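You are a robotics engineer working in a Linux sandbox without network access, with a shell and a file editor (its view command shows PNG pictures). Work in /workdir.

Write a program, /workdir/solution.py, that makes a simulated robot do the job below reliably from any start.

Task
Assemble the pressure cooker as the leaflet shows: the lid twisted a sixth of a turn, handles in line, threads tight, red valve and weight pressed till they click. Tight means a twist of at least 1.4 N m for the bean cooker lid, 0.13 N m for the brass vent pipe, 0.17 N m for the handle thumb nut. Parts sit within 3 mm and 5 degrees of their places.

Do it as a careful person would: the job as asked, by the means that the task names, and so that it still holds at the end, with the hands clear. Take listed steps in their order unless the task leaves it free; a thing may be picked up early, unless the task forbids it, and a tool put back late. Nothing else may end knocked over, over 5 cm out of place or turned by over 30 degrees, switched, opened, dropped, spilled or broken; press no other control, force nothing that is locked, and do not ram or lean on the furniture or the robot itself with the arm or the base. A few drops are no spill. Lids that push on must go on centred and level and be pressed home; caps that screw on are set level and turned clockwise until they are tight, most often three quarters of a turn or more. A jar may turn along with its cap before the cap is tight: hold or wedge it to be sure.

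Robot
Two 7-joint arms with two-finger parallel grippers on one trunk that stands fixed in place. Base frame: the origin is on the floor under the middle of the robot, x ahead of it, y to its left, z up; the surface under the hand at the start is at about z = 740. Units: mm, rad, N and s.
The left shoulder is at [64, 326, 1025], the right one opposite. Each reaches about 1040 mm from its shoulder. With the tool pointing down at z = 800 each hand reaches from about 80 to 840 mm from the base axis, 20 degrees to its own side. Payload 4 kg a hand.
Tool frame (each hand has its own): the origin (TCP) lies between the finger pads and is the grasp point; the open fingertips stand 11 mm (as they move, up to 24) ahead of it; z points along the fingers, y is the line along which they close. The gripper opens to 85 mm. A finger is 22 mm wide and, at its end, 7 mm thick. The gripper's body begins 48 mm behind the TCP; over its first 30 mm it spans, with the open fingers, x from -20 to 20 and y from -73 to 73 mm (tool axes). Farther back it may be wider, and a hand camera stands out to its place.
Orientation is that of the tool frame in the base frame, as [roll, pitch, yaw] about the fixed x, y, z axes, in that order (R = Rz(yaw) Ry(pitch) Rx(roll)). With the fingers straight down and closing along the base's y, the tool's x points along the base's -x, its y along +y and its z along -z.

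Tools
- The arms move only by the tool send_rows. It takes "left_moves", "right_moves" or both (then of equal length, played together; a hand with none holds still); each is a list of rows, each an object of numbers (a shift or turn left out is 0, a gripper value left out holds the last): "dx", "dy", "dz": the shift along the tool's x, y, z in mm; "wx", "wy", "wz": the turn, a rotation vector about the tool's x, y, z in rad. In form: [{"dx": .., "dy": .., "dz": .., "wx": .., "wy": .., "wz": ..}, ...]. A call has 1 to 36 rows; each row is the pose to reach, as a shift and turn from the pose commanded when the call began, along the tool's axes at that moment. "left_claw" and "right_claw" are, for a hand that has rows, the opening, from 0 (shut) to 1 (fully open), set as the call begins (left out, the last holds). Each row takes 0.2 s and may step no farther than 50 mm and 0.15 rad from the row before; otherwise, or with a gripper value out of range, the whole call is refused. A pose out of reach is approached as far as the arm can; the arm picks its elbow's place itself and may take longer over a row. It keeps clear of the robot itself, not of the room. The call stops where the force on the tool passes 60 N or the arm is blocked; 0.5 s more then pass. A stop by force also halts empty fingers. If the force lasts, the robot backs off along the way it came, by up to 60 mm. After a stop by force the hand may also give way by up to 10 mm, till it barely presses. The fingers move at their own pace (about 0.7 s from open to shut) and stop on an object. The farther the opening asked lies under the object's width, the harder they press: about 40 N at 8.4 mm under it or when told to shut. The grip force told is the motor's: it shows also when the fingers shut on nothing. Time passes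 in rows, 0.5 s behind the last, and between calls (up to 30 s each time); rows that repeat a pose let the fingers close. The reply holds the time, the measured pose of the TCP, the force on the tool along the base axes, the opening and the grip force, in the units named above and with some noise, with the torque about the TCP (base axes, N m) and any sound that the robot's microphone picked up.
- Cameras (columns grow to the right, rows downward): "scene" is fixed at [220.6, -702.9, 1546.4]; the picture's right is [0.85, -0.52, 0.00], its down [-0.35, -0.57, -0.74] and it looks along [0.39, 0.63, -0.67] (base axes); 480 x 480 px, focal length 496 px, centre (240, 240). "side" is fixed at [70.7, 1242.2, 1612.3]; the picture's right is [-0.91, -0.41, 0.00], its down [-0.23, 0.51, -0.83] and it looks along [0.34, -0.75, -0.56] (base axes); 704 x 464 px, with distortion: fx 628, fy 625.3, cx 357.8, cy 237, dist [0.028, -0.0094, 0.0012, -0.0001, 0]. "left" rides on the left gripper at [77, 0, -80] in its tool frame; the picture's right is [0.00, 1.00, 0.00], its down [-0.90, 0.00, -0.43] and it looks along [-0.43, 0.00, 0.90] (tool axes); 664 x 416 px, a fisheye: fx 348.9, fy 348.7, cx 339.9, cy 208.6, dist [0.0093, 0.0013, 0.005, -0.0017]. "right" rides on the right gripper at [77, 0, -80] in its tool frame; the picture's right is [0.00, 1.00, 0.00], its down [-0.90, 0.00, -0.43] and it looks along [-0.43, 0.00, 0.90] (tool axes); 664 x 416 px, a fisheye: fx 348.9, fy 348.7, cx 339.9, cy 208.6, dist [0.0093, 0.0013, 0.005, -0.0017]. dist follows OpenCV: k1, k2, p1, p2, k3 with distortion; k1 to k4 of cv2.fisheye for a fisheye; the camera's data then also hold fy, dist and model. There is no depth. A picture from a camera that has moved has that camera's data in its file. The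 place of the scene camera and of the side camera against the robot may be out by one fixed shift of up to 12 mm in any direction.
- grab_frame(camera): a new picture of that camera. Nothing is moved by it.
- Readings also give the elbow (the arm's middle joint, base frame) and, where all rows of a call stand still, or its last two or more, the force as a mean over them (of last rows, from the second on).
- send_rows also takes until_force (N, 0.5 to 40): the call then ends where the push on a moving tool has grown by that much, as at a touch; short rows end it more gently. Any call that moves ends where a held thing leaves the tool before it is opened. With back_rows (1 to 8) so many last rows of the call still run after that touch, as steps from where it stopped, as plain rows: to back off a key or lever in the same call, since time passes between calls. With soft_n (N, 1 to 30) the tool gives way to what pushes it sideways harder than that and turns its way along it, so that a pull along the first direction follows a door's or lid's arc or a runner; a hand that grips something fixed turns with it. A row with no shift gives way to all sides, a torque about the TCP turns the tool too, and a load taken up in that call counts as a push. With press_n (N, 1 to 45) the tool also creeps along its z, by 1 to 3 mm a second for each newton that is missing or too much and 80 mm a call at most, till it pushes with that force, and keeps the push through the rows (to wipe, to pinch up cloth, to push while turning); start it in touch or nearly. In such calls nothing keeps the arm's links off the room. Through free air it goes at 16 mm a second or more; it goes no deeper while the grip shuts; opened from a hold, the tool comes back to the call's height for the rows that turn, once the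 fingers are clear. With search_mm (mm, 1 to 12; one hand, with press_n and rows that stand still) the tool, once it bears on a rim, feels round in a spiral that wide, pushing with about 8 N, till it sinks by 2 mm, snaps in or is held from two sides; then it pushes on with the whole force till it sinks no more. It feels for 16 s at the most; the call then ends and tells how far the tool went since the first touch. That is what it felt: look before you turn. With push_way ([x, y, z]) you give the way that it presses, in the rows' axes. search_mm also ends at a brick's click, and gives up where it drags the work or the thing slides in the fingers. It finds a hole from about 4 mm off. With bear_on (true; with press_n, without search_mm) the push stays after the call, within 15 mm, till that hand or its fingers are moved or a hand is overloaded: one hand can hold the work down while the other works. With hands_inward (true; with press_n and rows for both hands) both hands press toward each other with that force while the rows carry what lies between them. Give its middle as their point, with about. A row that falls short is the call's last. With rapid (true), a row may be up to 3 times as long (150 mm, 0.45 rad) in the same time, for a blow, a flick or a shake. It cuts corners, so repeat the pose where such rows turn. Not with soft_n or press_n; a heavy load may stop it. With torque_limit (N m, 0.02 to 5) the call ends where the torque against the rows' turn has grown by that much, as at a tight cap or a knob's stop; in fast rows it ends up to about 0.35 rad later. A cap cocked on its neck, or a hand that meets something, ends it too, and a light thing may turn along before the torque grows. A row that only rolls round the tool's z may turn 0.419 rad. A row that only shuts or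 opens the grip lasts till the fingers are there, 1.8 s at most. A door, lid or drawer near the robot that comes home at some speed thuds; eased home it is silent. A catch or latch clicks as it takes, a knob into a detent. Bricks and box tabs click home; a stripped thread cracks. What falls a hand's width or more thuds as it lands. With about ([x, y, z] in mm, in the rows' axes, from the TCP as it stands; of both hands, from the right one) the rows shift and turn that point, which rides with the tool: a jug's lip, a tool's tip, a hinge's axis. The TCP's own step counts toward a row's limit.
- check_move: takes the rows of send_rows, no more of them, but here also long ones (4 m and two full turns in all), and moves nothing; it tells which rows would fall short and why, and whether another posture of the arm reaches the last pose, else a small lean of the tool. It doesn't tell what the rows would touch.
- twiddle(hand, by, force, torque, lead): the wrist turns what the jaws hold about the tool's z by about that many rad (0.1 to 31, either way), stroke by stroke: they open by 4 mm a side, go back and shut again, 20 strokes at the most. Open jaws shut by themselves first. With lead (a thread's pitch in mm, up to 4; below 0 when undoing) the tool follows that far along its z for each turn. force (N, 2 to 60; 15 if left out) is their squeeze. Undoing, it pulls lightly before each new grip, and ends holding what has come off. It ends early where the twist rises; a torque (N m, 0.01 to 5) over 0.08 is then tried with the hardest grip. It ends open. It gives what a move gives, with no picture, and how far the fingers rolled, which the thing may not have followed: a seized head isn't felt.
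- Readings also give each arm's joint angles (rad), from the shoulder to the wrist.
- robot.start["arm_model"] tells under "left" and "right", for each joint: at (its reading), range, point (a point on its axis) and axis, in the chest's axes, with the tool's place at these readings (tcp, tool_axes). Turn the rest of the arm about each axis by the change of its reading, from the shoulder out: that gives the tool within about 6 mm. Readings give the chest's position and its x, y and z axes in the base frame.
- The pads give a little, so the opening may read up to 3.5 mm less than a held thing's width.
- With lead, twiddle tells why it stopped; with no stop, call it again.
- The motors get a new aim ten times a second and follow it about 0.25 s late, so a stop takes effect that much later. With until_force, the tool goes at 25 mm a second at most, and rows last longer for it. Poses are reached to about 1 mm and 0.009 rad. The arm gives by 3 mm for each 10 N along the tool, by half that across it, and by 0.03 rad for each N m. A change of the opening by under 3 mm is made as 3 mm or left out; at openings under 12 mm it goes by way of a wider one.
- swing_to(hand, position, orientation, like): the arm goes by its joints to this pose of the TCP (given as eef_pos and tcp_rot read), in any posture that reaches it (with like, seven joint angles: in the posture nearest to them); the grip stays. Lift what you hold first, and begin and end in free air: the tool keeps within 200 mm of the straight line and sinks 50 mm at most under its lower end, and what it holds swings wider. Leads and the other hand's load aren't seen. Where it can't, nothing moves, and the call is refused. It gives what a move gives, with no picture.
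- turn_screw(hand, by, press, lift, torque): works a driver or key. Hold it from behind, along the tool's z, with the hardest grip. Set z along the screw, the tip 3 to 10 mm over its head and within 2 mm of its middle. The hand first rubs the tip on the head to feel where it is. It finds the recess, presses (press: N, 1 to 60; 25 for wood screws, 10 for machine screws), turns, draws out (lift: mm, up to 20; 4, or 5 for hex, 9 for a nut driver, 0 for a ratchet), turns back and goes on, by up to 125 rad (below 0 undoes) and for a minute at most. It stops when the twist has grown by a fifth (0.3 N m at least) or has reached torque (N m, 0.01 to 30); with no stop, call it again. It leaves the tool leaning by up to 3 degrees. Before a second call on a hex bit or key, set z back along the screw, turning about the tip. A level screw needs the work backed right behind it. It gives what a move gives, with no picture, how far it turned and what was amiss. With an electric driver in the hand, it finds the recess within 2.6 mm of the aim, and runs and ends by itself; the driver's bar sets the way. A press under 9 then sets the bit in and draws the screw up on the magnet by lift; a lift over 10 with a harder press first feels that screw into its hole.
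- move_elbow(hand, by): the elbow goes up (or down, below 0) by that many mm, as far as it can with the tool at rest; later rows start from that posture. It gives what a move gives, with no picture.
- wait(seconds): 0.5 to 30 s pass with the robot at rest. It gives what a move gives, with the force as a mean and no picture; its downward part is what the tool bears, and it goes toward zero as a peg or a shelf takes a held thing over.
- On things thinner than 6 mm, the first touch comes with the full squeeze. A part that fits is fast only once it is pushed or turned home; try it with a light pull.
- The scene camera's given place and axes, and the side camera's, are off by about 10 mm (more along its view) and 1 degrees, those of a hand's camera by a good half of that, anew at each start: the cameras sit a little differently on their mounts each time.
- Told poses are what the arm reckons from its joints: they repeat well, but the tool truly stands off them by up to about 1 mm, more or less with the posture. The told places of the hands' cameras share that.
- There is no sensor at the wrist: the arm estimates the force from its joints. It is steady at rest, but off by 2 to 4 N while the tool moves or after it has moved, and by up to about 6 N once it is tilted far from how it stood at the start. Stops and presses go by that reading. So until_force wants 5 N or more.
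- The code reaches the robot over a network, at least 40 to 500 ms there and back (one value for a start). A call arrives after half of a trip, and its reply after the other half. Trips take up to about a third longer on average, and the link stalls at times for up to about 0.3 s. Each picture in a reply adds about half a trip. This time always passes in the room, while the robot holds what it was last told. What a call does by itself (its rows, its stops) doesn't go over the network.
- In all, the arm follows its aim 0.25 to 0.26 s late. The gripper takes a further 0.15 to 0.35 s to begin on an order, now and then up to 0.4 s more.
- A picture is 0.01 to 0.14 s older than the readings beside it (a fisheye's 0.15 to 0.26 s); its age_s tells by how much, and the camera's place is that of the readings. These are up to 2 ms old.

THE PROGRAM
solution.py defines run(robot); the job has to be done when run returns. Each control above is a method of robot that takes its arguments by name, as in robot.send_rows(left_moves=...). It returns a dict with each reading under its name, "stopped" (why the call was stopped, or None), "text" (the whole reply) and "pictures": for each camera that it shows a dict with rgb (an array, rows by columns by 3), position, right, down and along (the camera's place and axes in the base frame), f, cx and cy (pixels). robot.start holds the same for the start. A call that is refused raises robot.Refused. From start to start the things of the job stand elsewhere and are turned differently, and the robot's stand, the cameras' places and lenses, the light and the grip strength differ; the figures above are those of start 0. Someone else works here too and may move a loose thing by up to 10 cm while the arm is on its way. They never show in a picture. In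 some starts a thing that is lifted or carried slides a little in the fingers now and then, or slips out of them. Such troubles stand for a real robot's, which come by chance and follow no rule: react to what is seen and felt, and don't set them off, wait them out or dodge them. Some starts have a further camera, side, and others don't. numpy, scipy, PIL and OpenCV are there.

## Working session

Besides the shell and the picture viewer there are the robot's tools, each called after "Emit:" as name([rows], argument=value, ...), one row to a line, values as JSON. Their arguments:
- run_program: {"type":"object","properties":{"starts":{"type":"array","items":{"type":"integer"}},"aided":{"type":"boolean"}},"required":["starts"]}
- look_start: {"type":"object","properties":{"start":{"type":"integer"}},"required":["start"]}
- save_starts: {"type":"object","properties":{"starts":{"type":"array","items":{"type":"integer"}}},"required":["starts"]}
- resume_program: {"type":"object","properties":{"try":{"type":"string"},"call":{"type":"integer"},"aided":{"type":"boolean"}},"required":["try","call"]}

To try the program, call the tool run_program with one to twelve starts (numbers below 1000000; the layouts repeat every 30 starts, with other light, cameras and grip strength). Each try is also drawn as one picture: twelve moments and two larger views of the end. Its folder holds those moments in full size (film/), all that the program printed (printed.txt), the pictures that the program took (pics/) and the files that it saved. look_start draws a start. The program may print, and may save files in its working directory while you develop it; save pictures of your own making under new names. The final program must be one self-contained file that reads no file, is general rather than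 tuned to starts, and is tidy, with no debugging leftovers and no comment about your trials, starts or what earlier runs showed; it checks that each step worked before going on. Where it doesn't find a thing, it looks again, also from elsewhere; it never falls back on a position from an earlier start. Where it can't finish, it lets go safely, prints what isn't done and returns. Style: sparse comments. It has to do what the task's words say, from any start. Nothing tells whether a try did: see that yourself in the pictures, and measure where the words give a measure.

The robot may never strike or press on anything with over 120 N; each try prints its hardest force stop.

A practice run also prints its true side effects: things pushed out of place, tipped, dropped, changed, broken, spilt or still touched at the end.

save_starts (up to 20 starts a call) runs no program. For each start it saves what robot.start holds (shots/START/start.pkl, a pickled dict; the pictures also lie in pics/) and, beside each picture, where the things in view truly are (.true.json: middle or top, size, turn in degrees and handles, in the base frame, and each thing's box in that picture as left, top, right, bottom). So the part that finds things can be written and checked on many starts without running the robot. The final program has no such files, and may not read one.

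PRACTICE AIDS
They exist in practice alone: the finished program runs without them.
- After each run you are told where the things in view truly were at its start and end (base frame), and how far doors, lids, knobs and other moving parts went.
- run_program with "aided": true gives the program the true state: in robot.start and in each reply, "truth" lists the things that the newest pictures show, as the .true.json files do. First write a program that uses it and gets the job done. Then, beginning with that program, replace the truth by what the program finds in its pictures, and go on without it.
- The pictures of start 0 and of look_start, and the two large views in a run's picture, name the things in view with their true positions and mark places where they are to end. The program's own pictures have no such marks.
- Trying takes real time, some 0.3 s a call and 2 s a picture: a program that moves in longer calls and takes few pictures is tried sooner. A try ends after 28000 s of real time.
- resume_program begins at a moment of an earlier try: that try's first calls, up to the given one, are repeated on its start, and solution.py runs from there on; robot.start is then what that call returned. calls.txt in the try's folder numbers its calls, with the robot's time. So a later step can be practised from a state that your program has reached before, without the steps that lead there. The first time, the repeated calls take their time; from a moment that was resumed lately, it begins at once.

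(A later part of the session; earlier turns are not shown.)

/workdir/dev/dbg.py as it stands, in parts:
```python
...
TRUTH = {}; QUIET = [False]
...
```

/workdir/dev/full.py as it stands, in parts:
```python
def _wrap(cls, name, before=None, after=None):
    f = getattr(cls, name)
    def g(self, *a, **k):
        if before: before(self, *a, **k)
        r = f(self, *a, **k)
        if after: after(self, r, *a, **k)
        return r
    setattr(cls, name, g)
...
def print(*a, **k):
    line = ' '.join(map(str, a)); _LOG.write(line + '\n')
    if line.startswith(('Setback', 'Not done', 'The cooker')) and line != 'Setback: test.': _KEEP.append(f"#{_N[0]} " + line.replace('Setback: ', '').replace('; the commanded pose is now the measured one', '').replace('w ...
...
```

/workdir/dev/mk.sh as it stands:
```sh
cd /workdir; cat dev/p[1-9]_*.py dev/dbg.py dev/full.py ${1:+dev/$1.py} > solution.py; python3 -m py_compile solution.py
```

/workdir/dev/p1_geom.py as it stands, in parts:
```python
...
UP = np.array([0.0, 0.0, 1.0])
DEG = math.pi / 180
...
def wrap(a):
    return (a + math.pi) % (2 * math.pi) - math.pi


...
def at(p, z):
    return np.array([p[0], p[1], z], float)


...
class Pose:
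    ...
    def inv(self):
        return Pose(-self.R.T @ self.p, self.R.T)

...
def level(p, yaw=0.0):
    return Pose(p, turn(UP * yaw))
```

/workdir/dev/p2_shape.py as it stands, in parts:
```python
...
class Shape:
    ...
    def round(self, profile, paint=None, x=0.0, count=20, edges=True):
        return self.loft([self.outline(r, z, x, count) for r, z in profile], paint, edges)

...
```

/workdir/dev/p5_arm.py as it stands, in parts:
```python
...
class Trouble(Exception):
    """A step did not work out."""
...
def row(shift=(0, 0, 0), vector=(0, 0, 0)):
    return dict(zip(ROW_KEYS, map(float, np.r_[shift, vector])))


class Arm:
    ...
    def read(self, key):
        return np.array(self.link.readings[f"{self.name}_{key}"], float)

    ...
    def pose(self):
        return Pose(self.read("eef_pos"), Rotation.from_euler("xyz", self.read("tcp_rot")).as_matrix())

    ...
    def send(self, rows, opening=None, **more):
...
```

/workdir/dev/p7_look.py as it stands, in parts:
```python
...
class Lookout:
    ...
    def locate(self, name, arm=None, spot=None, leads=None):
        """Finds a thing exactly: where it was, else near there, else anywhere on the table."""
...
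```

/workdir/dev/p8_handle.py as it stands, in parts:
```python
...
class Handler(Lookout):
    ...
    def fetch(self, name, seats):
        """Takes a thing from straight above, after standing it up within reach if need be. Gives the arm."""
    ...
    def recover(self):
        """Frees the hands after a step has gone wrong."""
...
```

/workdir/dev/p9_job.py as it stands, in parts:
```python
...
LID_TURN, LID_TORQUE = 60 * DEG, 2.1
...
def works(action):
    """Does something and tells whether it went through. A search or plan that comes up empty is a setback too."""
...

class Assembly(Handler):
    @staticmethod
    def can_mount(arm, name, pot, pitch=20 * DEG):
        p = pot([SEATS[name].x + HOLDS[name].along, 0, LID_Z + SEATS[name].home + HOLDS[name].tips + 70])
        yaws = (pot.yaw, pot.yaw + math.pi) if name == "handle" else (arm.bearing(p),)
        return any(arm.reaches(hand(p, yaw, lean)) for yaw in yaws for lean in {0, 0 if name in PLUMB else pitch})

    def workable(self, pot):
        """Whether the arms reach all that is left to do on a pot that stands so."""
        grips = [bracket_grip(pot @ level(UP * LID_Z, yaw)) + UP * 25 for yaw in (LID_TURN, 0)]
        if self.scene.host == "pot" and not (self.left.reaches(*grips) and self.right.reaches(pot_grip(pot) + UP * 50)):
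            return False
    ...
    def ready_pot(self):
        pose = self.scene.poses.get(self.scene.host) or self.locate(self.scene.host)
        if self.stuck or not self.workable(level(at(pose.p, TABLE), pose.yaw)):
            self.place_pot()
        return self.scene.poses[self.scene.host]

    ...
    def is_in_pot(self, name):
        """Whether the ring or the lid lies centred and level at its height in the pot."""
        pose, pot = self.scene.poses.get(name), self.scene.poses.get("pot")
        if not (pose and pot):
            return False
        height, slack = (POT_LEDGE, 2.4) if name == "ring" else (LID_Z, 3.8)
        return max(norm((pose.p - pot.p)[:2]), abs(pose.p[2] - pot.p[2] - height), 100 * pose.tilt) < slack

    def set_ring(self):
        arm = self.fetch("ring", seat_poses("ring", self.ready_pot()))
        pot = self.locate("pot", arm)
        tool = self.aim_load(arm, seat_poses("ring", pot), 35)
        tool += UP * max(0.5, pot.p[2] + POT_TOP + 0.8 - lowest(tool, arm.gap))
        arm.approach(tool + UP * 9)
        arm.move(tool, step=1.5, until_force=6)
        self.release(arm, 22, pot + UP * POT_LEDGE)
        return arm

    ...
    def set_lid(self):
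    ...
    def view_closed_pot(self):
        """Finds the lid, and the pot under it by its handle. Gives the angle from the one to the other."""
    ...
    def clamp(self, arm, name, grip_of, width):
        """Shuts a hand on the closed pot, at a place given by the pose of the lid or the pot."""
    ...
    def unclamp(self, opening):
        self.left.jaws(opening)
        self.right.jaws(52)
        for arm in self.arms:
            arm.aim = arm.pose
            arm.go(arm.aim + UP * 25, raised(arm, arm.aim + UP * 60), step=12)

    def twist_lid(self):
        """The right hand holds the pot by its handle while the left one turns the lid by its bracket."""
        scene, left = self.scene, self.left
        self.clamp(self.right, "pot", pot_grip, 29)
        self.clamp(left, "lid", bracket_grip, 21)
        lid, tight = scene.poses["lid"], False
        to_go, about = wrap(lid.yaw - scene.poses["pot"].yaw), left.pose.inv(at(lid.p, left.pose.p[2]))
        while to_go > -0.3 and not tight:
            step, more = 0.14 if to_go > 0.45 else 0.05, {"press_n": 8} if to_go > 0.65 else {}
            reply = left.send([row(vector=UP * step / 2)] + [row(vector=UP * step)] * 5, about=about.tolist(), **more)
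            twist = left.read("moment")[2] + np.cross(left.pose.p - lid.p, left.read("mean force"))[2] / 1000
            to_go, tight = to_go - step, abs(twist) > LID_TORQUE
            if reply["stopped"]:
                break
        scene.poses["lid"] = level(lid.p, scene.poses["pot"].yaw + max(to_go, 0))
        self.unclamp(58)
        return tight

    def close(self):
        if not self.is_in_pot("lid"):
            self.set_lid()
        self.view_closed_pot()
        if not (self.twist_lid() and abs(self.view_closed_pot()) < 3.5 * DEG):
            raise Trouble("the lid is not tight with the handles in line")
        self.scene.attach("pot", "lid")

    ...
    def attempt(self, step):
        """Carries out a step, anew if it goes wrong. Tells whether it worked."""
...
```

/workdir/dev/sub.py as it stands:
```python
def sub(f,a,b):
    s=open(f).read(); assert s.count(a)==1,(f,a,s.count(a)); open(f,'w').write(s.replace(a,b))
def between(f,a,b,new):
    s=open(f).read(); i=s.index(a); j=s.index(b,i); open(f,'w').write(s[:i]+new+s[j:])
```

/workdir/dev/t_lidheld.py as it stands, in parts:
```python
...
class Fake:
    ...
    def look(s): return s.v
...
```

```bash
cd /workdir; for p in "053 146 317" "053 148 322" "062 222 218"; do set -- $p; echo "=== $1 $2"; W=170 dev/L $1 $2 $(($3-50)) $(($3+6)) | grep -v '^  #' | grep -E 'grip|load|==|Setback' | tail -6; done; cat dev/p5_arm.py | sed -n 1,181p
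```

```text
=== 053 146
== close  [#269 t603.1]
== set_lid  [#269 t603.1]
   grip lid left [626.1 242.7 870.3] yaw 74.4 tilt 150.0 w7.2 o23.2 final False gap 7.5 held [-5.5  0.  67.3] yaw 0.1 tilt 173.0 [#294 t667.2]
== put left [#295 t669.3]
   grip lid left [600.6 315.2 808.1] yaw -0.1 tilt 180.0 w7.2 o23.2 final True gap 7.5 held [ 0.1  0.  67.9] yaw -0.2 tilt 179.8 [#314 t712.9]
   load [ 0.3  0.  67.3] yaw 0.0 tilt 179.9 err [-0.4  0.   0.8] -0.2 [#317 t719.2]
=== 053 148
   grip lid left [684.1 162.3 875.1] yaw 24.8 tilt 155.8 w7.2 o23.2 final False gap 7.0 held [-35.9   0.   58.2] yaw 52.4 tilt 139.6 [#300 t733.7]
== put left [#301 t735.8]
   grip lid left [600.1 315.1 808.1] yaw -0.2 tilt 180.0 w7.2 o23.2 final True gap 7.0 held [ 0.2  0.  67.5] yaw 15.4 tilt 179.9 [#319 t778.4]
   load [ 0.1  0.  67.1] yaw 15.5 tilt 179.7 err [-0.2  0.4  0.9] -0.4 [#322 t784.9]
=== 062 222
== close  [#169 t351.1]
== set_lid  [#169 t351.1]
   grip lid left [695.6 211.5 857.7] yaw 65.0 tilt 154.9 w7.2 o23.2 final False gap 7.6 held [-14.   -0.   66.9] yaw -30.5 tilt 169.2 [#194 t407.3]
== put left [#195 t409.2]
   grip lid left [555.2 420.1 808.4] yaw 14.7 tilt 180.0 w7.2 o23.2 final True gap 7.2 held [-0.2  0.  67.4] yaw -15.0 tilt 179.7 [#214 t449.1]
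   load [-0.3 -0.  67.2] yaw -14.9 tilt 179.9 err [ 0.7 -0.2  0.8] 0.2 [#218 t457.2]


# ---------------------------------------------------------------- the arms

FACING_DOWN = np.diag([1.0, -1.0, -1.0])
ROW_KEYS = ("dx", "dy", "dz", "wx", "wy", "wz")


class Trouble(Exception):
    """A step did not work out."""


def hand(p, yaw, pitch=0.0):
    """A tool pose: fingers down, the camera toward yaw; with pitch the fingers lean that way, the camera on top."""
    return Pose(p, turn(UP * yaw) @ turn([0, -pitch, 0]) @ FACING_DOWN)


def row(shift=(0, 0, 0), vector=(0, 0, 0)):
    return dict(zip(ROW_KEYS, map(float, np.r_[shift, vector])))


class Arm:
    def __init__(self, link, name):
        self.link, self.name, self.side = link, name, 1 if name == "left" else -1
        start = link.robot.start
        joints = np.array(start["arm_model"][name]["point"]) + start["chest position"]
        self.shoulder = at(joints[0], joints[1, 2])
        self.home = hand([430, self.side * 460, 1080], self.side * 0.3)
        self.mount, self.load, self.trimmed, self.aim = None, None, False, self.pose

    def read(self, key):
        return np.array(self.link.readings[f"{self.name}_{key}"], float)

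    @property
    def pose(self):
        return Pose(self.read("eef_pos"), Rotation.from_euler("xyz", self.read("tcp_rot")).as_matrix())

    @property
    def gap(self):
        return float(np.clip(self.read("finger_gap"), 0, 86))

    @property
    def force(self):
        return self.read("ft_force")

    def bearing(self, p):
        return heading(p[:2] - self.shoulder[:2])

    def span(self, p):
        return norm(p[:2] - self.shoulder[:2])

    def posture(self, pose):
        """Joint angles for a pose with the elbow on top, or None where the arm would be near a limit."""
        wrist = pose([0, 0, -309.5])
        reach, bearing = norm(wrist - self.shoulder), self.bearing(wrist)
        if not 270 < reach < 727:
            return None
        upper, fore = 420.8, 314.3
        elbow = math.acos((reach ** 2 - upper ** 2 - fore ** 2) / (2 * upper * fore))
        lean = math.atan2(self.span(wrist), wrist[2] - self.shoulder[2])
        lean -= math.atan2(fore * math.sin(elbow), upper + fore * math.cos(elbow))
        forearm = turn(UP * bearing) @ turn([0, lean + elbow, 0])
        a, b, c = Rotation.from_matrix(forearm.T @ pose.R @ turn(UP * math.pi)).as_euler("ZYZ")
        if not 0.3 < b < 1.98 or abs(a) > 2.2 or abs(c) > 2.7:
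            return None
        return np.array([-self.side * bearing, lean, 0, elbow, self.side * a, b, self.side * c])

    def reaches(self, *poses):
        return all(self.posture(pose) is not None for pose in poses)

    def send(self, rows, opening=None, **more):
        more[self.name + "_moves"] = rows
        if opening is not None:
            more[self.name + "_claw"] = float(np.clip(opening / 85, 0, 1))
        reply = self.link.call("send_rows", **more)
        last = [rows[-1][key] for key in ROW_KEYS]
        self.aim = self.aim @ Pose(last[:3], turn(last[3:]))
        if reply["stopped"] or "press_n" in more or "about" in more:
            self.aim = self.pose
        elif norm(last[:3]) > 2 and rows[-1] == rows[-2:][0] and "until_force" not in more and norm(self.force) < 12:
            shift, twist = self.pose.p - self.aim.p, turn_of(self.pose.R @ self.aim.R.T)
            self.aim = (self.aim + shift * (0.9 if norm(last[:3]) > 45 or norm(shift) > 3 else 0.5)).turned(twist / 2)
        return reply

    def split(self, pose):
        """A pose's lean from straight down, and its yaw from the arm's bearing."""
        lean = turn_onto(-UP, pose.axis)
        return turn_of(lean), wrap(heading(lean.T @ pose.R[:, 0]) - self.bearing(pose.p))

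    def strain(self, pose):
        lean, yaw = self.split(pose)
        return self.span(pose.p) / 40 + abs(yaw) + 12 * norm(lean)

    def route(self, start, goal, step, pivot=None):
        (lean0, yaw0), (lean1, yaw1) = self.split(start), self.split(goal)
        yaw0, yaw1 = yaw0 + self.bearing(start.p), yaw1 + self.bearing(goal.p)
        pivot = np.zeros(3) if pivot is None else pivot
        swing = abs(yaw1 - yaw0) + norm(lean1 - lean0)
        count = max(1, math.ceil(max((norm(goal.p - start.p) + swing * norm(pivot)) / step, swing / 0.13)))
        poses = []
        for s in np.arange(1, count + 1) / count:
            R = turn(lean0 + s * (lean1 - lean0)) @ hand(UP, yaw0 + s * (yaw1 - yaw0)).R
            poses.append(Pose(start(pivot) + s * (goal(pivot) - start(pivot)) - R @ pivot, R))
        return poses

    def move(self, *goals, step=40.0, opening=None, settle=2, pivot=None, **more):
        """Moves through the goals in straight lines. Gives the reply of the last call."""
        poses, start = [], self.aim
        for goal in goals:
            poses += self.route(start, goal, step, pivot)
            start = goal
        for k in range(0, len(poses), 18):
            part = [self.aim.inv @ pose for pose in poses[k:k + 18]]
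            rows = [row(pose.p, turn_of(pose.R)) for pose in part]
            reply = self.send(rows + rows[-1:] * (2 if poses[k + 18:] else settle), opening, **more)
            if reply["stopped"]:
                break
            if norm(self.pose.p - poses[k:k + 18][-1].p) > 10 + 0.03 * norm(part[-1].p):
                raise Trouble(f"the {self.name} arm fell short")
        return reply

    def go(self, *goals, **more):
        """A move through free air."""
        stopped = self.move(*goals, **more)["stopped"]
        if stopped:
            raise Trouble(f"the {self.name} arm was stopped: {stopped}")

    def approach(self, goal):
        """Comes down to a goal in short moves, each of which corrects what the one before has missed."""
        for height in (9, 4.5, 0):
            self.go(goal + UP * height, step=15)

    def rest(self, rows=2, **more):
        return self.send([row()] * rows, **more)

    def jaws(self, opening):
        self.send([row()], opening)
        self.rest()
        return self.gap

    def swing(self, pose):
        self.link.call("swing_to", hand=self.name, position=pose.p.tolist(), like=self.posture(pose).tolist(),
                       orientation=Rotation.from_matrix(pose.R).as_euler("xyz").tolist())
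        self.aim = pose

    def look(self):
        picture = self.link.call("grab_frame", camera=self.name)["pictures"][self.name]
        if self.mount is None:
            axes = Rotation.from_matrix(np.transpose([picture[k] for k in ("right", "down", "along")]))
            self.mount = self.pose.inv @ Pose(picture["position"], axes.as_matrix())
        return View(picture, self.pose, self.mount, self.gap, self.load)

    def calibrate(self):
        """Finds where the camera truly sits from its view of the fingers."""
        views = []
        for opening in (42, 85):
            self.jaws(opening)
            views.append(self.look())
        tool = self.pose
        shifts = grid((14, 1), (14, 1), (24, 2)) @ views[0].camera.R.T
        guess = tool
        for _ in range(2):
            guess = scan(None, guess, views, shifts, 50)[1]
        found, score = fit(None, guess, views, (10, 10, 10, 0.006, 0.006, 0.006), (6, 4, 2.5, 2, 2))
        if score > 0.4:
            self.mount = found.inv @ tool @ self.mount
        return score > 0.4


class Link:
    def __init__(self, robot):
        self.robot, self.readings, self.clicked = robot, dict(robot.start), False

    def call(self, name, **arguments):
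        try:
            reply = getattr(self.robot, name)(**arguments)
        except self.robot.Refused as refusal:
            raise Trouble(f"{name} was refused: {refusal}") from None
        self.readings.update(reply)
        self.clicked |= bool(re.search("heard:.*(snap|click)", reply.get("text", "")))
        return reply
```

```bash
cd /workdir; cat dev/p6_scene.py dev/p7_look.py
```

```text
# ---------------------------------------------------------------- where the things are

NEARBY = grid((1, 0.5), (1, 0.5), (0, 1))
ASIDE = np.array([shift for shift in grid((10, 1), (10, 1), (0, 1)) if 7 < norm(shift) < 10])


def ranked(found, least=-math.inf):
    """Those of some poses and their scores that score more than the least, the best first."""
    return sorted((t for t in found if t[1] > least), key=lambda t: -t[1])


class Scene:
    def __init__(self):
        self.shapes, self.poses, self.joined = dict(SHAPES), {}, set()
        self.leaflet = level([2000, 0, TABLE])

    @property
    def host(self):
        """What stands for the pot: the lid, once the two are one."""
        return "lid" if "pot" in self.joined else "pot"

    def is_bulky(self, name):
        """Whether a thing is a large part that may come to lie aslant."""
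        return name in ("ring", "lid", "handle") and name != self.host

    def cloud(self, name):
        return self.poses[name](self.shapes[name].cloud)

    def points(self, but=None):
        return np.concatenate([self.leaflet(LEAFLET)] + [self.cloud(name) for name in self.poses if name != but])

    def attach(self, name, host):
        self.shapes[host] = self.shapes[host].plus(self.shapes[name], self.poses[host].inv @ self.poses.pop(name))
        self.joined.add(name)

    def covers(self, name, point):
        """The other things that are near enough to hide a part of this one."""
        reach = KINDS[name].radius + KINDS[name].half + 40
        return [(self.shapes[other], pose) for other, pose in self.poses.items()
                if other != name and np.linalg.norm((self.cloud(other) - point)[:, :2], axis=1).min() < reach]

    def burdens(self, name):
        """The small parts that lie on a large one."""
        outline = cKDTree(self.cloud(name)[:, :2])
        return [other for other in SMALL if other in self.poses and name not in SMALL
                and np.mean(outline.query(self.cloud(other)[:, :2])[0] < 3) > 0.2]

    def ground(self, name, point):
        """The height of what lies under a thing whose middle is at a point."""
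        below, reach = self.points(name), 14 if name in SMALL else 100
        below = below[np.linalg.norm((below - point)[:, :2], axis=1) < reach, 2]
        return below[below < point[2]].max(initial=TABLE)

    def rate(self, name, pose, views, slack=FLAT, spans=(8, 4, 2, 2)):
        """Fits a thing to the views. Gives its pose and a score from its edges and its paint."""
        shape, share = self.shapes[name], 0.4 if KINDS[name].paint == "steel" else 0.7
        pose, score = fit(shape, pose, views, slack, spans, self.covers(name, pose.p))
        score *= 1 - share + share * painted(shape, pose, views)
        return pose, score * (self.credit(name, pose, views) if name in SMALL else 1)

    def credit(self, name, pose, views):
        """Less than 1 where a small part would float, lie inside another thing, or fit as well a little aside."""
        cloud, near = pose(SHAPES[name].cloud[::3]), self.points(name)
        gap = abs(cloud[:, 2].min() - TABLE)
        if cloud[:, 2].min() > TABLE + 2.5:
            gap = min(gap, nearest(cloud, near[np.abs(near - pose.p).max(1) < 60]) - 0.5)
        inside = max((shape.contains(place.inv(cloud)).mean() for shape, place in self.covers(name, pose.p)), default=0)
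        here, aside = (scan(SHAPES[name], pose, views, shifts, bias=0)[0] for shifts in (NEARBY, ASIDE))
        return math.prod(np.interp(x, span, (1, least)) for x, span, least in (
            (gap, (2.5, 4.5), 0.6), (inside, (0.25, 0.5), 0.2), (aside / max(here, 1), (0.6, 0.9), 0.5)))

    def match(self, name, point, yaw, views):
        """The best pose for a thing seen at a point, and its score."""
        shape, kind = self.shapes[name], KINDS[name]
        views = best_views(views, point) or ([] if kind.tilts else views)
        if not views:
            return Pose(point), 0.0
        if not kind.tilts:
            return self.align(name, level(point, yaw) @ Pose(-np.array(kind.middle)), views)
        rests = np.unique(np.maximum(self.ground(name, point + UP * 25) - np.arange(0, 30, 4), TABLE))
        sight = np.mean([(view.eye - point) / (view.eye - point)[2] for view in views], 0)
        shifts = np.c_[grid((7.5, 1.5), (7.5, 1.5)), np.zeros(121)]
        shifts = (shifts + (rests - rests[0])[:, None, None] * sight).reshape(-1, 3)
        tries = []
        for R in attitudes(kind):
            pose = Pose(point - R @ kind.middle, R)
            response, pose = scan(shape, pose + sight * (rests[0] - pose(shape.cloud)[:, 2].min()), views, shifts, 40)
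            tries.append((response, pose))
        tries.sort(key=lambda t: -t[0])
        plain = [t for t in tries if abs(t[1].axis[2]) > 0.999]
        tries = tries[:6] + [t for t in plain if t[1].axis[2] > 0][:1] + [t for t in plain if t[1].axis[2] < 0][:1]
        return max((self.settle(name, pose, views) for _, pose in tries), key=lambda t: t[1])

    def align(self, name, pose, views, slack=FLAT):
        """Finds which way round a large thing lies, and fits it."""
        shape, shifts = self.shapes[name], grid((4, 2), (4, 2), (0, 1))
        ends = [pose, pose.turned(pose.axis * math.pi, middle(name, pose))] if KINDS[name].half else [pose]
        pose, score = ranked(self.rate(name, scan(shape, end, views, shifts, 120)[1], views, slack) for end in ends)[0]
        if name not in ("pot", "lid"):
            return pose, score
        poses = [pose.turned(pose.axis * yaw * DEG) for yaw in range(0, 360, 2)]
        return self.rate(name, best_scan(shape, poses, views, shifts / 3, 200), views, slack)

    def lay_handle(self, guess, views):
        """The handle's best poses near a guess, flat on the table and standing on its narrow side."""
        shifts = grid((12, 1.5), (12, 1.5), (0, 1))
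        for roll, height in (0, 8.8), (90 * DEG, 14.9):
            centre = at(middle("handle", guess), TABLE + height)
            lay = Pose(R=turn([roll, 0, 0])) @ Pose([-76.5, 0, -8.8])
            poses = [level(centre, guess.yaw + yaw * DEG) @ lay for yaw in range(-6, 7, 2)]
            yield self.align("handle", best_scan(SHAPES["handle"], poses, views, shifts, 120), views)

    def settle(self, name, pose, views):
        """Fits a part that may be tilted, and takes it as level if that fits about as well."""
        pose, score = self.rate(name, pose, views, FREE, (4, 3, 2))
        if abs(pose.axis[2]) > 0.94:
            plumb = pose.turned(turn_of(turn_onto(pose.axis, UP * np.sign(pose.axis[2]))), middle(name, pose))
            plumb, plain = self.rate(name, plumb, views, (8, 8, 2, 1e-4, 1e-4, 0.3), (3, 2))
            if plain * 1.08 > score or name not in SMALL and pose(SHAPES[name].cloud)[:, 2].min() < TABLE - 4:
                return plumb, plain * 1.08
        return pose, score * (0.8 if name == "washer" and abs(pose.axis[2]) < 0.6 else 1)

    def holds_still(self, name, pose, views):
        """Whether the last view shows a thing at its pose as the others do, or is too much hidden to tell."""
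        shape, covers, slack = self.shapes[name], self.covers(name, pose.p), (1, 1, 0.1, 1e-4, 1e-4, 1e-3)
        before, now = (fit(shape, pose, some, slack, (3, 2), covers)[1] for some in (views, views[-1:]))
        return now > 0.45 * before or seen_edges(shape, pose, views[-1], covers)[2].sum() < 12

    def find(self, name, views, area, tries=5, height=None):
        """Searches an area for a thing. Gives the poses that it may have, with their scores, the best first."""
        kind, found = KINDS[name], []
        height = height or TABLE + (13 if kind.tilts else kind.middle[2])
        for _, point, yaw in sorted(sightings(kind, views, height, *area), key=lambda s: -s[0]):
            if len(found) < tries and not self.taken(name, point):
                found.append(self.match(name, point, yaw, views))
                if found[-1][1] > 1.7 * kind.least:
                    break
        return ranked(found)

    def find_fallen(self, name, views, point):
        """Searches near a point for a large part that may have come to rest on other things."""
        if not self.is_bulky(name):
            return []
        kind, (rim, along), tries = KINDS[name], outline_of(name), []
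        for centres, turns in resting(rim * [1, 1, 0] - UP * kind.middle[2], self.points(name), point, kind.half):
            points, directions = centres[:, None] + rim @ turns.transpose(0, 2, 1), along @ turns.transpose(0, 2, 1)
            evidence = sum(view.roughly_shows(points, directions) for view in views)
            for _ in range(8):
                k = evidence.argmax()
                tries.append((Pose(centres[k], turns[k]) @ Pose(-np.array(kind.middle)), evidence[k]))
                evidence[np.abs(points - points[k]).max((1, 2)) < 25] = -1
        leans, shifts, fits = np.c_[grid((0.07, 0.035), (0.07, 0.035)), np.zeros(25)], grid(*[(8, 2)] * 3), []
        for pose, _ in ranked(tries)[:10]:
            poses = [pose.turned(pose.R @ lean, middle(name, pose)) for lean in leans]
            start = best_scan(SHAPES[name], poses, best_views(views, pose.p) or views, shifts)
            fits.append(fit(SHAPES[name], start, views, FREE))
        return [self.align(name, pose, views, FREE) for pose, _ in ranked(fits)[:4]]

    def taken(self, name, point):
        """Whether what shows at a point is some other thing."""
        for other, pose in self.poses.items():
            x, y, z = pose.inv(point) - KINDS[other].middle
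            off = math.hypot(max(abs(x) - KINDS[other].half, 0), y, z * (other in SMALL))
            if name in SMALL and other not in (name, "ring", "board") and off < KINDS[other].radius and z < 15:
                return True
            if {name, other} == {"ring", "lid"} and off < 40:
                return True
        x, y, _ = self.leaflet.inv(point)
        return x > 15 and abs(y) < 200


# ---------------------------------------------------------------- keeping clear

def hand_boxes(gap):
    """The hand as boxes that reach back without end: x from, x to, |y| from, |y| to, and z of the front."""
    tip, half = tip_reach(gap), gap / 2
    return np.array([(-11, 11, half, half + 7, tip), (-9, 9, half, half + 14, tip - 6),
                     (-20, 20, half, half + 29, tip - 38), (-20, 20, 0, 74, -47), (-57, 38, 0, 39, -85),
                     (38, 100, 0, 16, -83), (0, 80, 0, 53, -143), (-60, 60, 0, 60, -265)], float)


def clearance(tool, gap, points):
    """How near the hand comes to the points."""
    q, boxes = tool.inv(points), hand_boxes(gap)
    x, y, z = q[:, :1], np.abs(q[:, 1:2]), q[:, 2:]
    out = np.maximum.reduce([boxes[:, 0] - x, x - boxes[:, 1], boxes[:, 2] - y, y - boxes[:, 3], z - boxes[:, 4]])
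    return float(out.min(initial=1e3))


def lowest(tool, gap):
    """The height of the hand's lowest point."""
    boxes, (a, b, c) = hand_boxes(gap), tool.R[2]
    heights = np.minimum(a * boxes[:, 0], a * boxes[:, 1]) - abs(b) * boxes[:, 3] + c * boxes[:, 4]
    heights[0] += 5.35 * (abs(a) + abs(c) - math.hypot(a, c))
    return tool.p[2] + heights.min()


class Obstacles:
    def __init__(self, points):
        self.points, self.tree = points, cKDTree(points)

    def room(self, tool, gap, load=None, floor=TABLE, droop=0.33):
        """How near a hand and its load, which may droop between the pads, come to the obstacles or the floor."""
        near = self.points[np.abs(self.points - tool([0, 0, -120]))[:, :2].max(1) < 210]
        room = min(clearance(tool, gap, near), lowest(tool, gap) - floor)
        if load:
            cloud = SHAPES[load.name].cloud
            cloud = load.pose(cloud[::len(cloud) // 300])
            cloud = np.r_[tool(cloud), tool(cloud) - UP * droop * np.abs(cloud[:, :1])]
            room = min(room, cloud[:, 2].min() - floor, self.tree.query(cloud, distance_upper_bound=60)[0].min())
        return room


def leaning(arm, point, yaw, lean, distance):
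    """A tool pose that points at a point from a distance, leaning away from the shoulder."""
    tool = hand(point + UP * distance, yaw)
    return tool.turned(np.cross(way(arm.bearing(point)), UP) * lean, point)


def raised(arm, pose, height=0):
    """The pose at no less than a height, straightened and drawn in as far as the arm needs."""
    pose, out = Pose(at(pose.p, max(height, pose.p[2])), pose.R), way(arm.bearing(pose.p))
    while pose.axis @ out < -0.03 and not arm.reaches(pose):
        pose = pose.turned(np.cross(out, UP) * 0.04)
    while norm(pose([0, 0, -309.5]) - arm.shoulder) > 722:
        pose -= way(arm.bearing(pose.p)) * 5
    return pose


# ---------------------------------------------------------------- moving about and looking

SWEEP = {"left": ((640, 520), (480, 330), (640, 150)), "right": ((480, -60), (640, -240), (480, -400), (620, -560))}


def plausible(name, found, share):
    """What was found over the table, clear of the trunk and with a share of the least score, the best first."""
    return [t for t in ranked(found, share * KINDS[name].least) if (middle(name, t[0])[::2] > (330, TABLE - 8)).all()]


class Lookout:
    def __init__(self, robot):
        self.link = Link(robot)
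        self.left, self.right = self.arms = Arm(self.link, "left"), Arm(self.link, "right")
        self.scene, self.table, self.views, self.dropped = Scene(), None, [], set()

    def nearer_arm(self, point):
        return min(self.arms, key=lambda arm: arm.span(point))

    def travel(self, arm, goal, opening=None, alone=True):
        """Moves over the things to a pose in free air."""
        if alone:
            self.park(self.right if arm is self.left else self.left)
        obstacles, gap = Obstacles(self.scene.points()), max(arm.gap, opening or 0)
        for height in np.arange(min(arm.aim.p[2], goal.p[2], 1080), 1085, 20):
            stops = raised(arm, arm.aim, height), raised(arm, goal, height)
            if all(obstacles.room(pose, gap, arm.load, TABLE + 20) > 20 for pose in [stops[0], *arm.route(*stops, 25)]):
                break
        arm.go(*stops, goal, opening=opening, step=30 if arm.load else 45)

    def park(self, arm):
        if norm(arm.aim.p - arm.home.p) > 5:
            self.travel(arm, arm.home, alone=False)
            arm.swing(arm.home)

    def sweep(self, twist=0.0):
        """Looks over the whole table; with a twist, from other places."""
        views = {}
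        for arm in self.arms:
            for x, y in SWEEP[arm.name]:
                pose = hand([x - 100 * abs(twist), y - 150 * twist, 1060], twist, 25 * DEG)
                self.travel(arm, pose, None if arm.load else 85)
                views[arm.look()] = arm
        return views

    def search(self, name, views):
        """The poses at which a thing may be seen on the table or, if it is small, on the lid."""
        scene, kind = self.scene, KINDS[name]
        area, on_pot = table_area(views) + [[-12], [12]], TABLE + LID_Z + kind.middle[2]
        found = [] if name == "lid" and "pot" in scene.joined else scene.find(name, views, area)
        if name == "lid" and "ring" in scene.joined:
            found += scene.find(name, views, area, height=on_pot)
        if name == "washer" and "board" in scene.poses:
            pose, score = scene.match(name, scene.poses["board"](PEG), 0, views)
            found.append((pose, 2 * score))
        if name in SMALL and "pot" in scene.joined and "lid" in scene.poses:
            lid = scene.poses["lid"]
            studs = lid([[x, 0, 45] for x in (0, SOCKET_X, STUD_X, PIN_X)])
            found += [t for t in scene.find(name, views, around(lid.p, 100), 4, lid.p[2] + 38)
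                      if nearest([middle(name, t[0])], studs) > 16]
        if name in self.dropped and scene.host in scene.poses:
            found += scene.find_fallen(name, views, scene.poses[scene.host]([50, 0, 0]))
        return plausible(name, found, 0.4)

    def survey(self):
        """Finds all things, and on the way how the cameras sit."""
        for arm in self.arms:
            arm.swing(arm.home)
        for arm in self.arms:
            if not (arm.calibrate() or arm.calibrate()):
                raise Trouble(f"the {arm.name} camera does not show the fingers")
        views = self.sweep()
        self.table, self.scene.leaflet = table_area(views), leaflet_foot(views)
        for name, kind in KINDS.items():
            for view, arm in views.items():
                view.camera = view.tool @ arm.mount
            found = self.search(name, list(views))
            sure = found and found[0][1] > max(1.2 * kind.least, 1.6 * max([t[1] for t in found[1:]], default=0))
            if sure:
                self.scene.poses[name] = found[0][0]
            if not sure or name in ("lid", "ring"):
                self.locate(name, {"lid": self.left, "ring": self.right}.get(name), leads=[t[0] for t in found])

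    def inspect(self, arm, point, distance):
        """Views a point from three sides."""
        obstacles, views = Obstacles(self.scene.points()), []
        yaws = np.array([-90, 0, 90]) * DEG * (1 if arm.split(arm.aim)[1] < 0 else -1)
        for yaw in yaws + arm.bearing(point):
            for extra, lean in itertools.product((0, 25, 55, 90, 130, 180), (0, 8, 16, 24, 32, 40)):
                pose = leaning(arm, point, yaw, lean * DEG, distance + extra)
                if arm.reaches(pose) and obstacles.room(pose, arm.gap if arm.load else 85, arm.load) > 21:
                    self.travel(arm, pose, None if arm.load else 85)
                    views.append(arm.look())
                    break
        return views

    def examine(self, name, guess, arm, spot, least):
        """Looks closely where a thing should be. Gives its pose or None, and other places where it may be."""
        scene = self.scene
        scene.poses[name], cloud = guess, guess(scene.shapes[name].cloud)
        point, centre = middle(name, guess), (cloud.min(0) + cloud.max(0)) / 2
        arm = arm or self.nearer_arm(point)
        if spot is not None:
            views = self.inspect(arm, guess(spot), 45)
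        else:
            views = self.inspect(arm, at(centre, point[2]), 70 if name in SMALL else 150)
        del scene.poses[name]
        if len(views) < 2:
            return None, []
        if name in SMALL:
            found = [scene.settle(name, guess, views), *scene.find(name, views, around(point, 18), 2, point[2])]
        else:
            slack = FREE if guess.tilt > 2 * DEG else FLAT
            found = [scene.rate(name, guess, views, slack), scene.align(name, guess, views, slack)]
            found += scene.lay_handle(guess, views) if name == "handle" else []
            if scene.is_bulky(name) and arm.trimmed:
                found = [scene.settle(name, pose, views) for pose, _ in found]
        pose, score = max(found, key=lambda t: t[1])
        trim = name in ("lid", "ring") and not arm.trimmed  # the first large round thing shows how the camera leans
        if trim:
            pose, score = scene.rate(name, fit(SHAPES[name], pose, views, FLAT, (8, 6, 4, 2, 2), lean=0.005)[0], views)
        if score > least and scene.holds_still(name, pose, views):
            if trim:
                arm.mount, arm.trimmed = views[0].tool.inv @ views[0].camera, True
            self.views = views
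            return pose, []
        found = scene.find(name, views[-2:], around(point, 130), 4, None if name in SMALL else point[2])
        return None, [pose for pose, _ in plausible(name, found + scene.find_fallen(name, views, point), 0.6)]

    def locate(self, name, arm=None, spot=None, leads=None):
        """Finds a thing exactly: where it was, else near there, else anywhere on the table."""
        leads = leads or [pose for other, pose in self.scene.poses.items() if other == name]
        for share, twist in (0.8, 0.45), (0.7, -0.45), (0.6, None):
            tried, least = [], KINDS[name].least * (share if name in SMALL else 1)
            while leads and len(tried) < 6:
                tried.append(leads.pop(0))
                pose, more = self.examine(name, tried[-1], arm, spot, least)
                if pose:
                    self.scene.poses[name] = pose
                    return pose
                leads = [p for p in more if sum(norm(p.p - t.p) < 12 for t in tried) < 2][:2] + leads
            if twist:
                leads = [pose for pose, _ in self.search(name, list(self.sweep(twist)))]
                arm = arm if arm and arm.load else None
        raise Trouble(f"the {name} was not found")
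```

```bash
cd /workdir/dev; cat e_resume.py full.py; wc -l dbg.py; sed -n 1,200p dbg.py | cut -c1-200
```

```text
ONLY = ['handle']
def _run(robot):
    job = Assembly(robot); scene = job.scene
    for arm in job.arms:
        if norm(arm.aim.p - arm.home.p) > 5: arm.swing(arm.home)
    for arm in job.arms: arm.calibrate()
    job.link.call('grab_frame', camera='scene')
    views = job.sweep(); job.table, scene.leaflet = table_area(views), leaflet_foot(views)
    for n in KINDS:
        if n in TRUTH: scene.poses[n] = true_pose(n)
    scene.attach('ring', 'pot'); scene.attach('pot', 'lid')
    job.locate('lid', job.left)
    for n in SEATS:
        if job.is_home(n): scene.attach(n, 'lid')
    job.reserved = level(at(scene.poses['lid'].p, TABLE), scene.poses['lid'].yaw)(COOKER)
    for n in ONLY:
        print('RESULT', n, job.attempt(functools.partial(job.mount, n)))
    job.recover(); job.link.call('grab_frame', camera='scene')


def _wrap(cls, name, before=None, after=None):
    f = getattr(cls, name)
    def g(self, *a, **k):
        if before: before(self, *a, **k)
        r = f(self, *a, **k)
        if after: after(self, r, *a, **k)
        return r
    setattr(cls, name, g)
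def _short(a): return ' '.join(x if isinstance(x, str) else x.name for x in a if isinstance(x, (str, Arm)))
def _clock(self): return f"[#{_N[0]} t{self.link.readings.get('clock')}]"
def _tr(n):
    t = TRUTH.get(n)
    return f"true c{t['centre']} s{t['size']} yaw {t.get('yaw')}" if t else ''
def _err(self, n, pose):
    if n not in TRUTH: return ''
    t = TRUTH[n]; c = pose(SHAPES[n].cloud)
    if n in SMALL: d = (c.min(0)+c.max(0))/2 - t['centre']; return f"err {d}"
    tp = true_pose(n); return f"err {pose.p - tp.p} {wrap(pose.yaw - tp.yaw)/DEG:.1f}"
for _n in ('survey','place_pot','seal','close','set_lid','twist_lid','mount','insert','shift','recover','put','tighten','press','push_home','sweep'):
    _wrap(Assembly, _n, before=lambda self, *a, _n=_n, **k: print(f"== {_n} {_short(a)} {_clock(self)}"))
_wrap(Assembly, 'examine', after=lambda self, r, n, *a, **k: print(f"   examine {n}: " + (f"{ps(r[0])} {_err(self, n, r[0])}" if r[0] else f"NONE leads {[ps(p) for p in r[1]]} guess {ps(a[0])} {_tr(n)}"), _clock(self)))
_wrap(Assembly, 'survey', after=lambda self, r: [print(f"   {n}: {ps(p)} {_err(self, n, p)}") for n, p in self.scene.poses.items()])
_wrap(Assembly, 'plan_pot', after=lambda self, r: print(f"   plan_pot {ps(r[0])} {r[1]}"))
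_wrap(Assembly, 'reach_for', after=lambda self, r, n, *a: print(f"   grip {n} {r.arm.name} {ps(r.grip)} w{r.width} o{r.opening} final {r.final} gap {r.arm.gap} held {ps(r.arm.load.pose)}", _clock(self)))
_wrap(Assembly, 'check_load', after=lambda self, r, arm: print(f"   load {ps(r)} {_err(self, arm.load.name, arm.pose @ r)}", _clock(self)))
_wrap(Assembly, 'view_closed_pot', after=lambda self, r: print(f'   closed {r/DEG:.1f} pot', _err(self, 'pot', self.scene.poses['pot'])))
_wrap(Assembly, 'feel', after=lambda self, r, *a: print(f"   feel -> {r:.1f}", _clock(self)))
_wrap(Assembly, 'miss', after=lambda self, r, n: print(f"   miss {n} {r[0]:.1f} {r[1]:.1f}"))
import time as _time, traceback as _tb, builtins as _b
_LOG = open('log.txt', 'w', buffering=1); _KEEP = []
def print(*a, **k):
    line = ' '.join(map(str, a)); _LOG.write(line + '\n')
    if line.startswith(('Setback', 'Not done', 'The cooker')) and line != 'Setback: test.': _KEEP.append(f"#{_N[0]} " + line.replace('Setback: ', '').replace('; the commanded pose is now the measured one', '').replace('was stopped: stopped in row', 'row')[:110])
def _verdict():
    if 'lid' not in TRUTH: return ''
    pot, lid = true_pose('pot'), true_pose('lid'); out = [f"lid {norm((lid.p-pot.p)[:2]):.0f}/{lid.p[2]-pot.p[2]-116:.0f}/{wrap(lid.yaw-pot.yaw)/DEG:.0f}"]
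    for n, s in SEATS.items():
        q = lid.inv(true_pose(n).p); out.append(f"{n[:3]} {math.hypot(q[0]-s.x, q[1]):.0f}/{q[2]-s.home:.0f}")
    return ' '.join(out)
_wr = Assembly.wrench
def _wrench(arm, torque, opening):
    seq, send = [], arm.send
    def s2(rows, *a, **k):
        r = send(rows, *a, **k)
        if len(rows) == 3 and rows[0]['wz'] == 0.05: seq.append(round(100 * arm.read('moment')[2]))
        if 'heard' in r['text']: seq.append(re.search('heard:.*', r['text'])[0])
        return r
    arm.send = s2; QUIET[0] = True
    try: r = _wr(arm, OVER or torque, opening)
    finally: del arm.send; QUIET[0] = False
    print('   wrench', r, ' '.join(map(str, seq[:5])), '|', ' '.join(map(str, seq[5:])))
    return r or (OVER and max(x for x in seq if not isinstance(x, str)) > 35)
Assembly.wrench = staticmethod(_wrench); OVER = 0
_run = run
def run(robot):
    t0 = _time.process_time()
    try: _run(robot)
    except Exception: _LOG.write(_tb.format_exc()); _KEEP.append(_tb.format_exc()[-600:])
    _b.print('\n'.join(_KEEP[-12:])); _b.print('cpu', round(_time.process_time() - t0), _verdict())
_works = works
def works(action):
    def inner():
        try: action()
        except (ValueError, LookupError): _LOG.write(_tb.format_exc()); _KEEP.append('BUG ' + _tb.format_exc()[-400:]); raise
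    return _works(inner)
44 dbg.py


import pickle as _pk, os as _os
np.set_printoptions(precision=1, suppress=True, linewidth=170)
TRUTH = {}; QUIET = [False]
_N = [0]
NAMES = {'bean cooker pot':'pot','bean cooker lid':'lid','cooker sealing ring':'ring','valve board':'board','cooker lid handle':'handle','handle thumb nut':'nut','red safety valve':'valve','valve wash
def _note(rep):
    for t in rep.get('truth') or []: TRUTH[NAMES.get(t['name'],t['name'])] = t
_call = Link.call
def _logged(self, name, **a):
    if not TRUTH: _note(self.robot.start)
    rep = _call(self, name, **a); _N[0] += 1; _note(rep)
    if name != 'grab_frame':
        h = a.get('hand') or ('left' if 'left_moves' in a else 'right')
        extra = {k: (round(v,2) if isinstance(v,float) else v) for k, v in a.items() if not k.endswith('moves') and k not in ('hand','position','orientation','like','about')}
        known = ('clock','left_','right_','chest','left joints allow','right joints allow')
        text = ' | '.join(l for l in rep.get('text','').split('\n') if not l.startswith(known))
        text = text.replace('the commanded pose now lies on the row\'s line, as far along as the tool got','').replace('the force on the tool changed by as much as was asked','FORCE')
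        if name == 'twiddle': text += str({k: v for k, v in rep.items() if not k.startswith(known) and k not in ('text','truth','pictures')})
        if h+'_eef_pos' in rep and not QUIET[0]:
            print(f"  #{_N[0]} {rep['clock']} {name[:4]} {h[0]} {extra or ''} p{rep[h+'_eef_pos']} F{rep[h+'_ft_force']} M{rep[h+'_moment']} g{rep[h+'_finger_gap']}/{rep[h+'_grasp_force']} {text}".rep
    return rep
Link.call = _logged
_look = Arm.look
def _saved(self):
    v = _look(self); v.n = _N[0]; picture = self.link.readings['pictures'][self.name]
    _pk.dump(dict(picture, rgb=cv2.imencode('.jpg',picture['rgb'],[cv2.IMWRITE_JPEG_QUALITY,98,cv2.IMWRITE_JPEG_SAMPLING_FACTOR,cv2.IMWRITE_JPEG_SAMPLING_FACTOR_444])[1], pose=(self.pose.p, self.pose.
    if not QUIET[0]: print(f'  #{_N[0]} look {self.name}')
    return v
Arm.look = _saved
def true_pose(n, T=None):
    t = (T or TRUTH)[n]; c = np.array(t['centre'], float); y = t['yaw']*DEG
    off = {'pot':71.5,'lid':29,'handle':76.5}.get(n,0)
    return level(at(c-off*way(y), c[2]-t['size'][2]/2), y)
def ps(p): return f"{p.p} yaw {p.yaw/DEG:.1f} tilt {p.tilt/DEG:.1f}"

_send = Arm.send
def _sent(self, *a, **k):
    r = _send(self, *a, **k); m = self.pose.p - self.aim.p
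    if SHOWMISS: print('      miss', m, turn_of(self.pose.R @ self.aim.R.T)*1000)
    return r
Arm.send = _sent
SHOWMISS = False
```

```bash
cd /workdir/dev; python3 - <<'E'
from sub import *
f='p9_job.py'
sub(f,'''        self.ready_pot()
        seats = seat_poses("lid", self.locate("pot", self.left))
        arm = self.fetch("lid", seats)
''','''        pot = self.ready_pot()
        seats = seat_poses("lid", pot if self.is_in_pot("lid") else self.locate("pot", self.left))
        arm = self.fetch("lid", seats)
''')
sub(f,'''        lid, tight = scene.poses["lid"], False
''','''        lid, tight, self.twisted = scene.poses["lid"], False, True
''')
sub(f,"while to_go > -0.3 and not tight","while to_go > -0.4 and not tight")
sub(f,'''        self.view_closed_pot()
        if not (self.twist_lid()''','''        if abs(self.view_closed_pot() - LID_TURN) > 2.5 * DEG and not self.twisted:
            self.set_lid()
            raise Trouble("the lid lay askew and was set anew")
        if not (self.twist_lid()''')
sub(f,'''class Assembly(Handler):
''','''class Assembly(Handler):
    twisted = False

''')
E
cat > e_lid3.py <<'E'

def _rel(tag):
    def f(self, *a, **k):
        p = self.scene.poses
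        print(f"REL after {tag}: true lid {TRUTH['lid']['yaw']} pot {TRUTH['pot']['yaw']} rel {wrap((TRUTH['lid']['yaw'] - TRUTH['pot']['yaw']) * DEG) / DEG:.0f} z {TRUTH['lid']['centre'][2]} potc {TRUTH['pot']['centre']}; seen", {n: round(p[n].yaw / DEG, 1) for n in ('lid', 'pot') if n in p})
    return f
for _n in ('check_load', 'feel', 'release', 'view_closed_pot', 'clamp', 'twist_lid'):
    _wrap(Assembly, _n, after=_rel(_n))
_sp, _OFF = seat_poses, [-5]
def seat_poses(name, place):
    r = _sp(name, place)
    return [r[0] @ level([0, 0, 0], _OFF.pop() * DEG)] if name == 'lid' and _OFF and _GO else r
_GO = []
def _run(robot):
    job = Assembly(robot); left = job.left
    for step in job.survey, job.place_pot, job.seal: job.attempt(step)
    _GO.append(1)
    works(job.close); job.recover()
    job.view_closed_pot(); job.twist_lid(); job.view_closed_pot()
    job.clamp(job.right, "pot", pot_grip, 29); job.clamp(left, "lid", bracket_grip, 21)
    lid = job.scene.poses['lid']; about = left.pose.inv(at(lid.p, left.pose.p[2]))
    for k in range(18):
        step = -0.14 if k < 5 else -0.05
        reply = left.send([row(vector=UP * step / 2)] + [row(vector=UP * step)] * 5, about=about.tolist())
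        twist = left.read("moment")[2] + np.cross(left.pose.p - lid.p, left.read("mean force"))[2] / 1000
        left.look(); print('UNTWIST', k, round(twist, 2)); _rel('u')(job)
        if k > 5 and abs(twist) > 1.5: break
    job.scene.poses['lid'] = level(lid.p, job.scene.poses['pot'].yaw + LID_TURN)
    job.unclamp(58); job.view_closed_pot(); job.set_lid(); job.view_closed_pot(); job.twist_lid(); job.view_closed_pot(); job.recover()
E
sh mk.sh e_lid3
```

```text
(no output)
```

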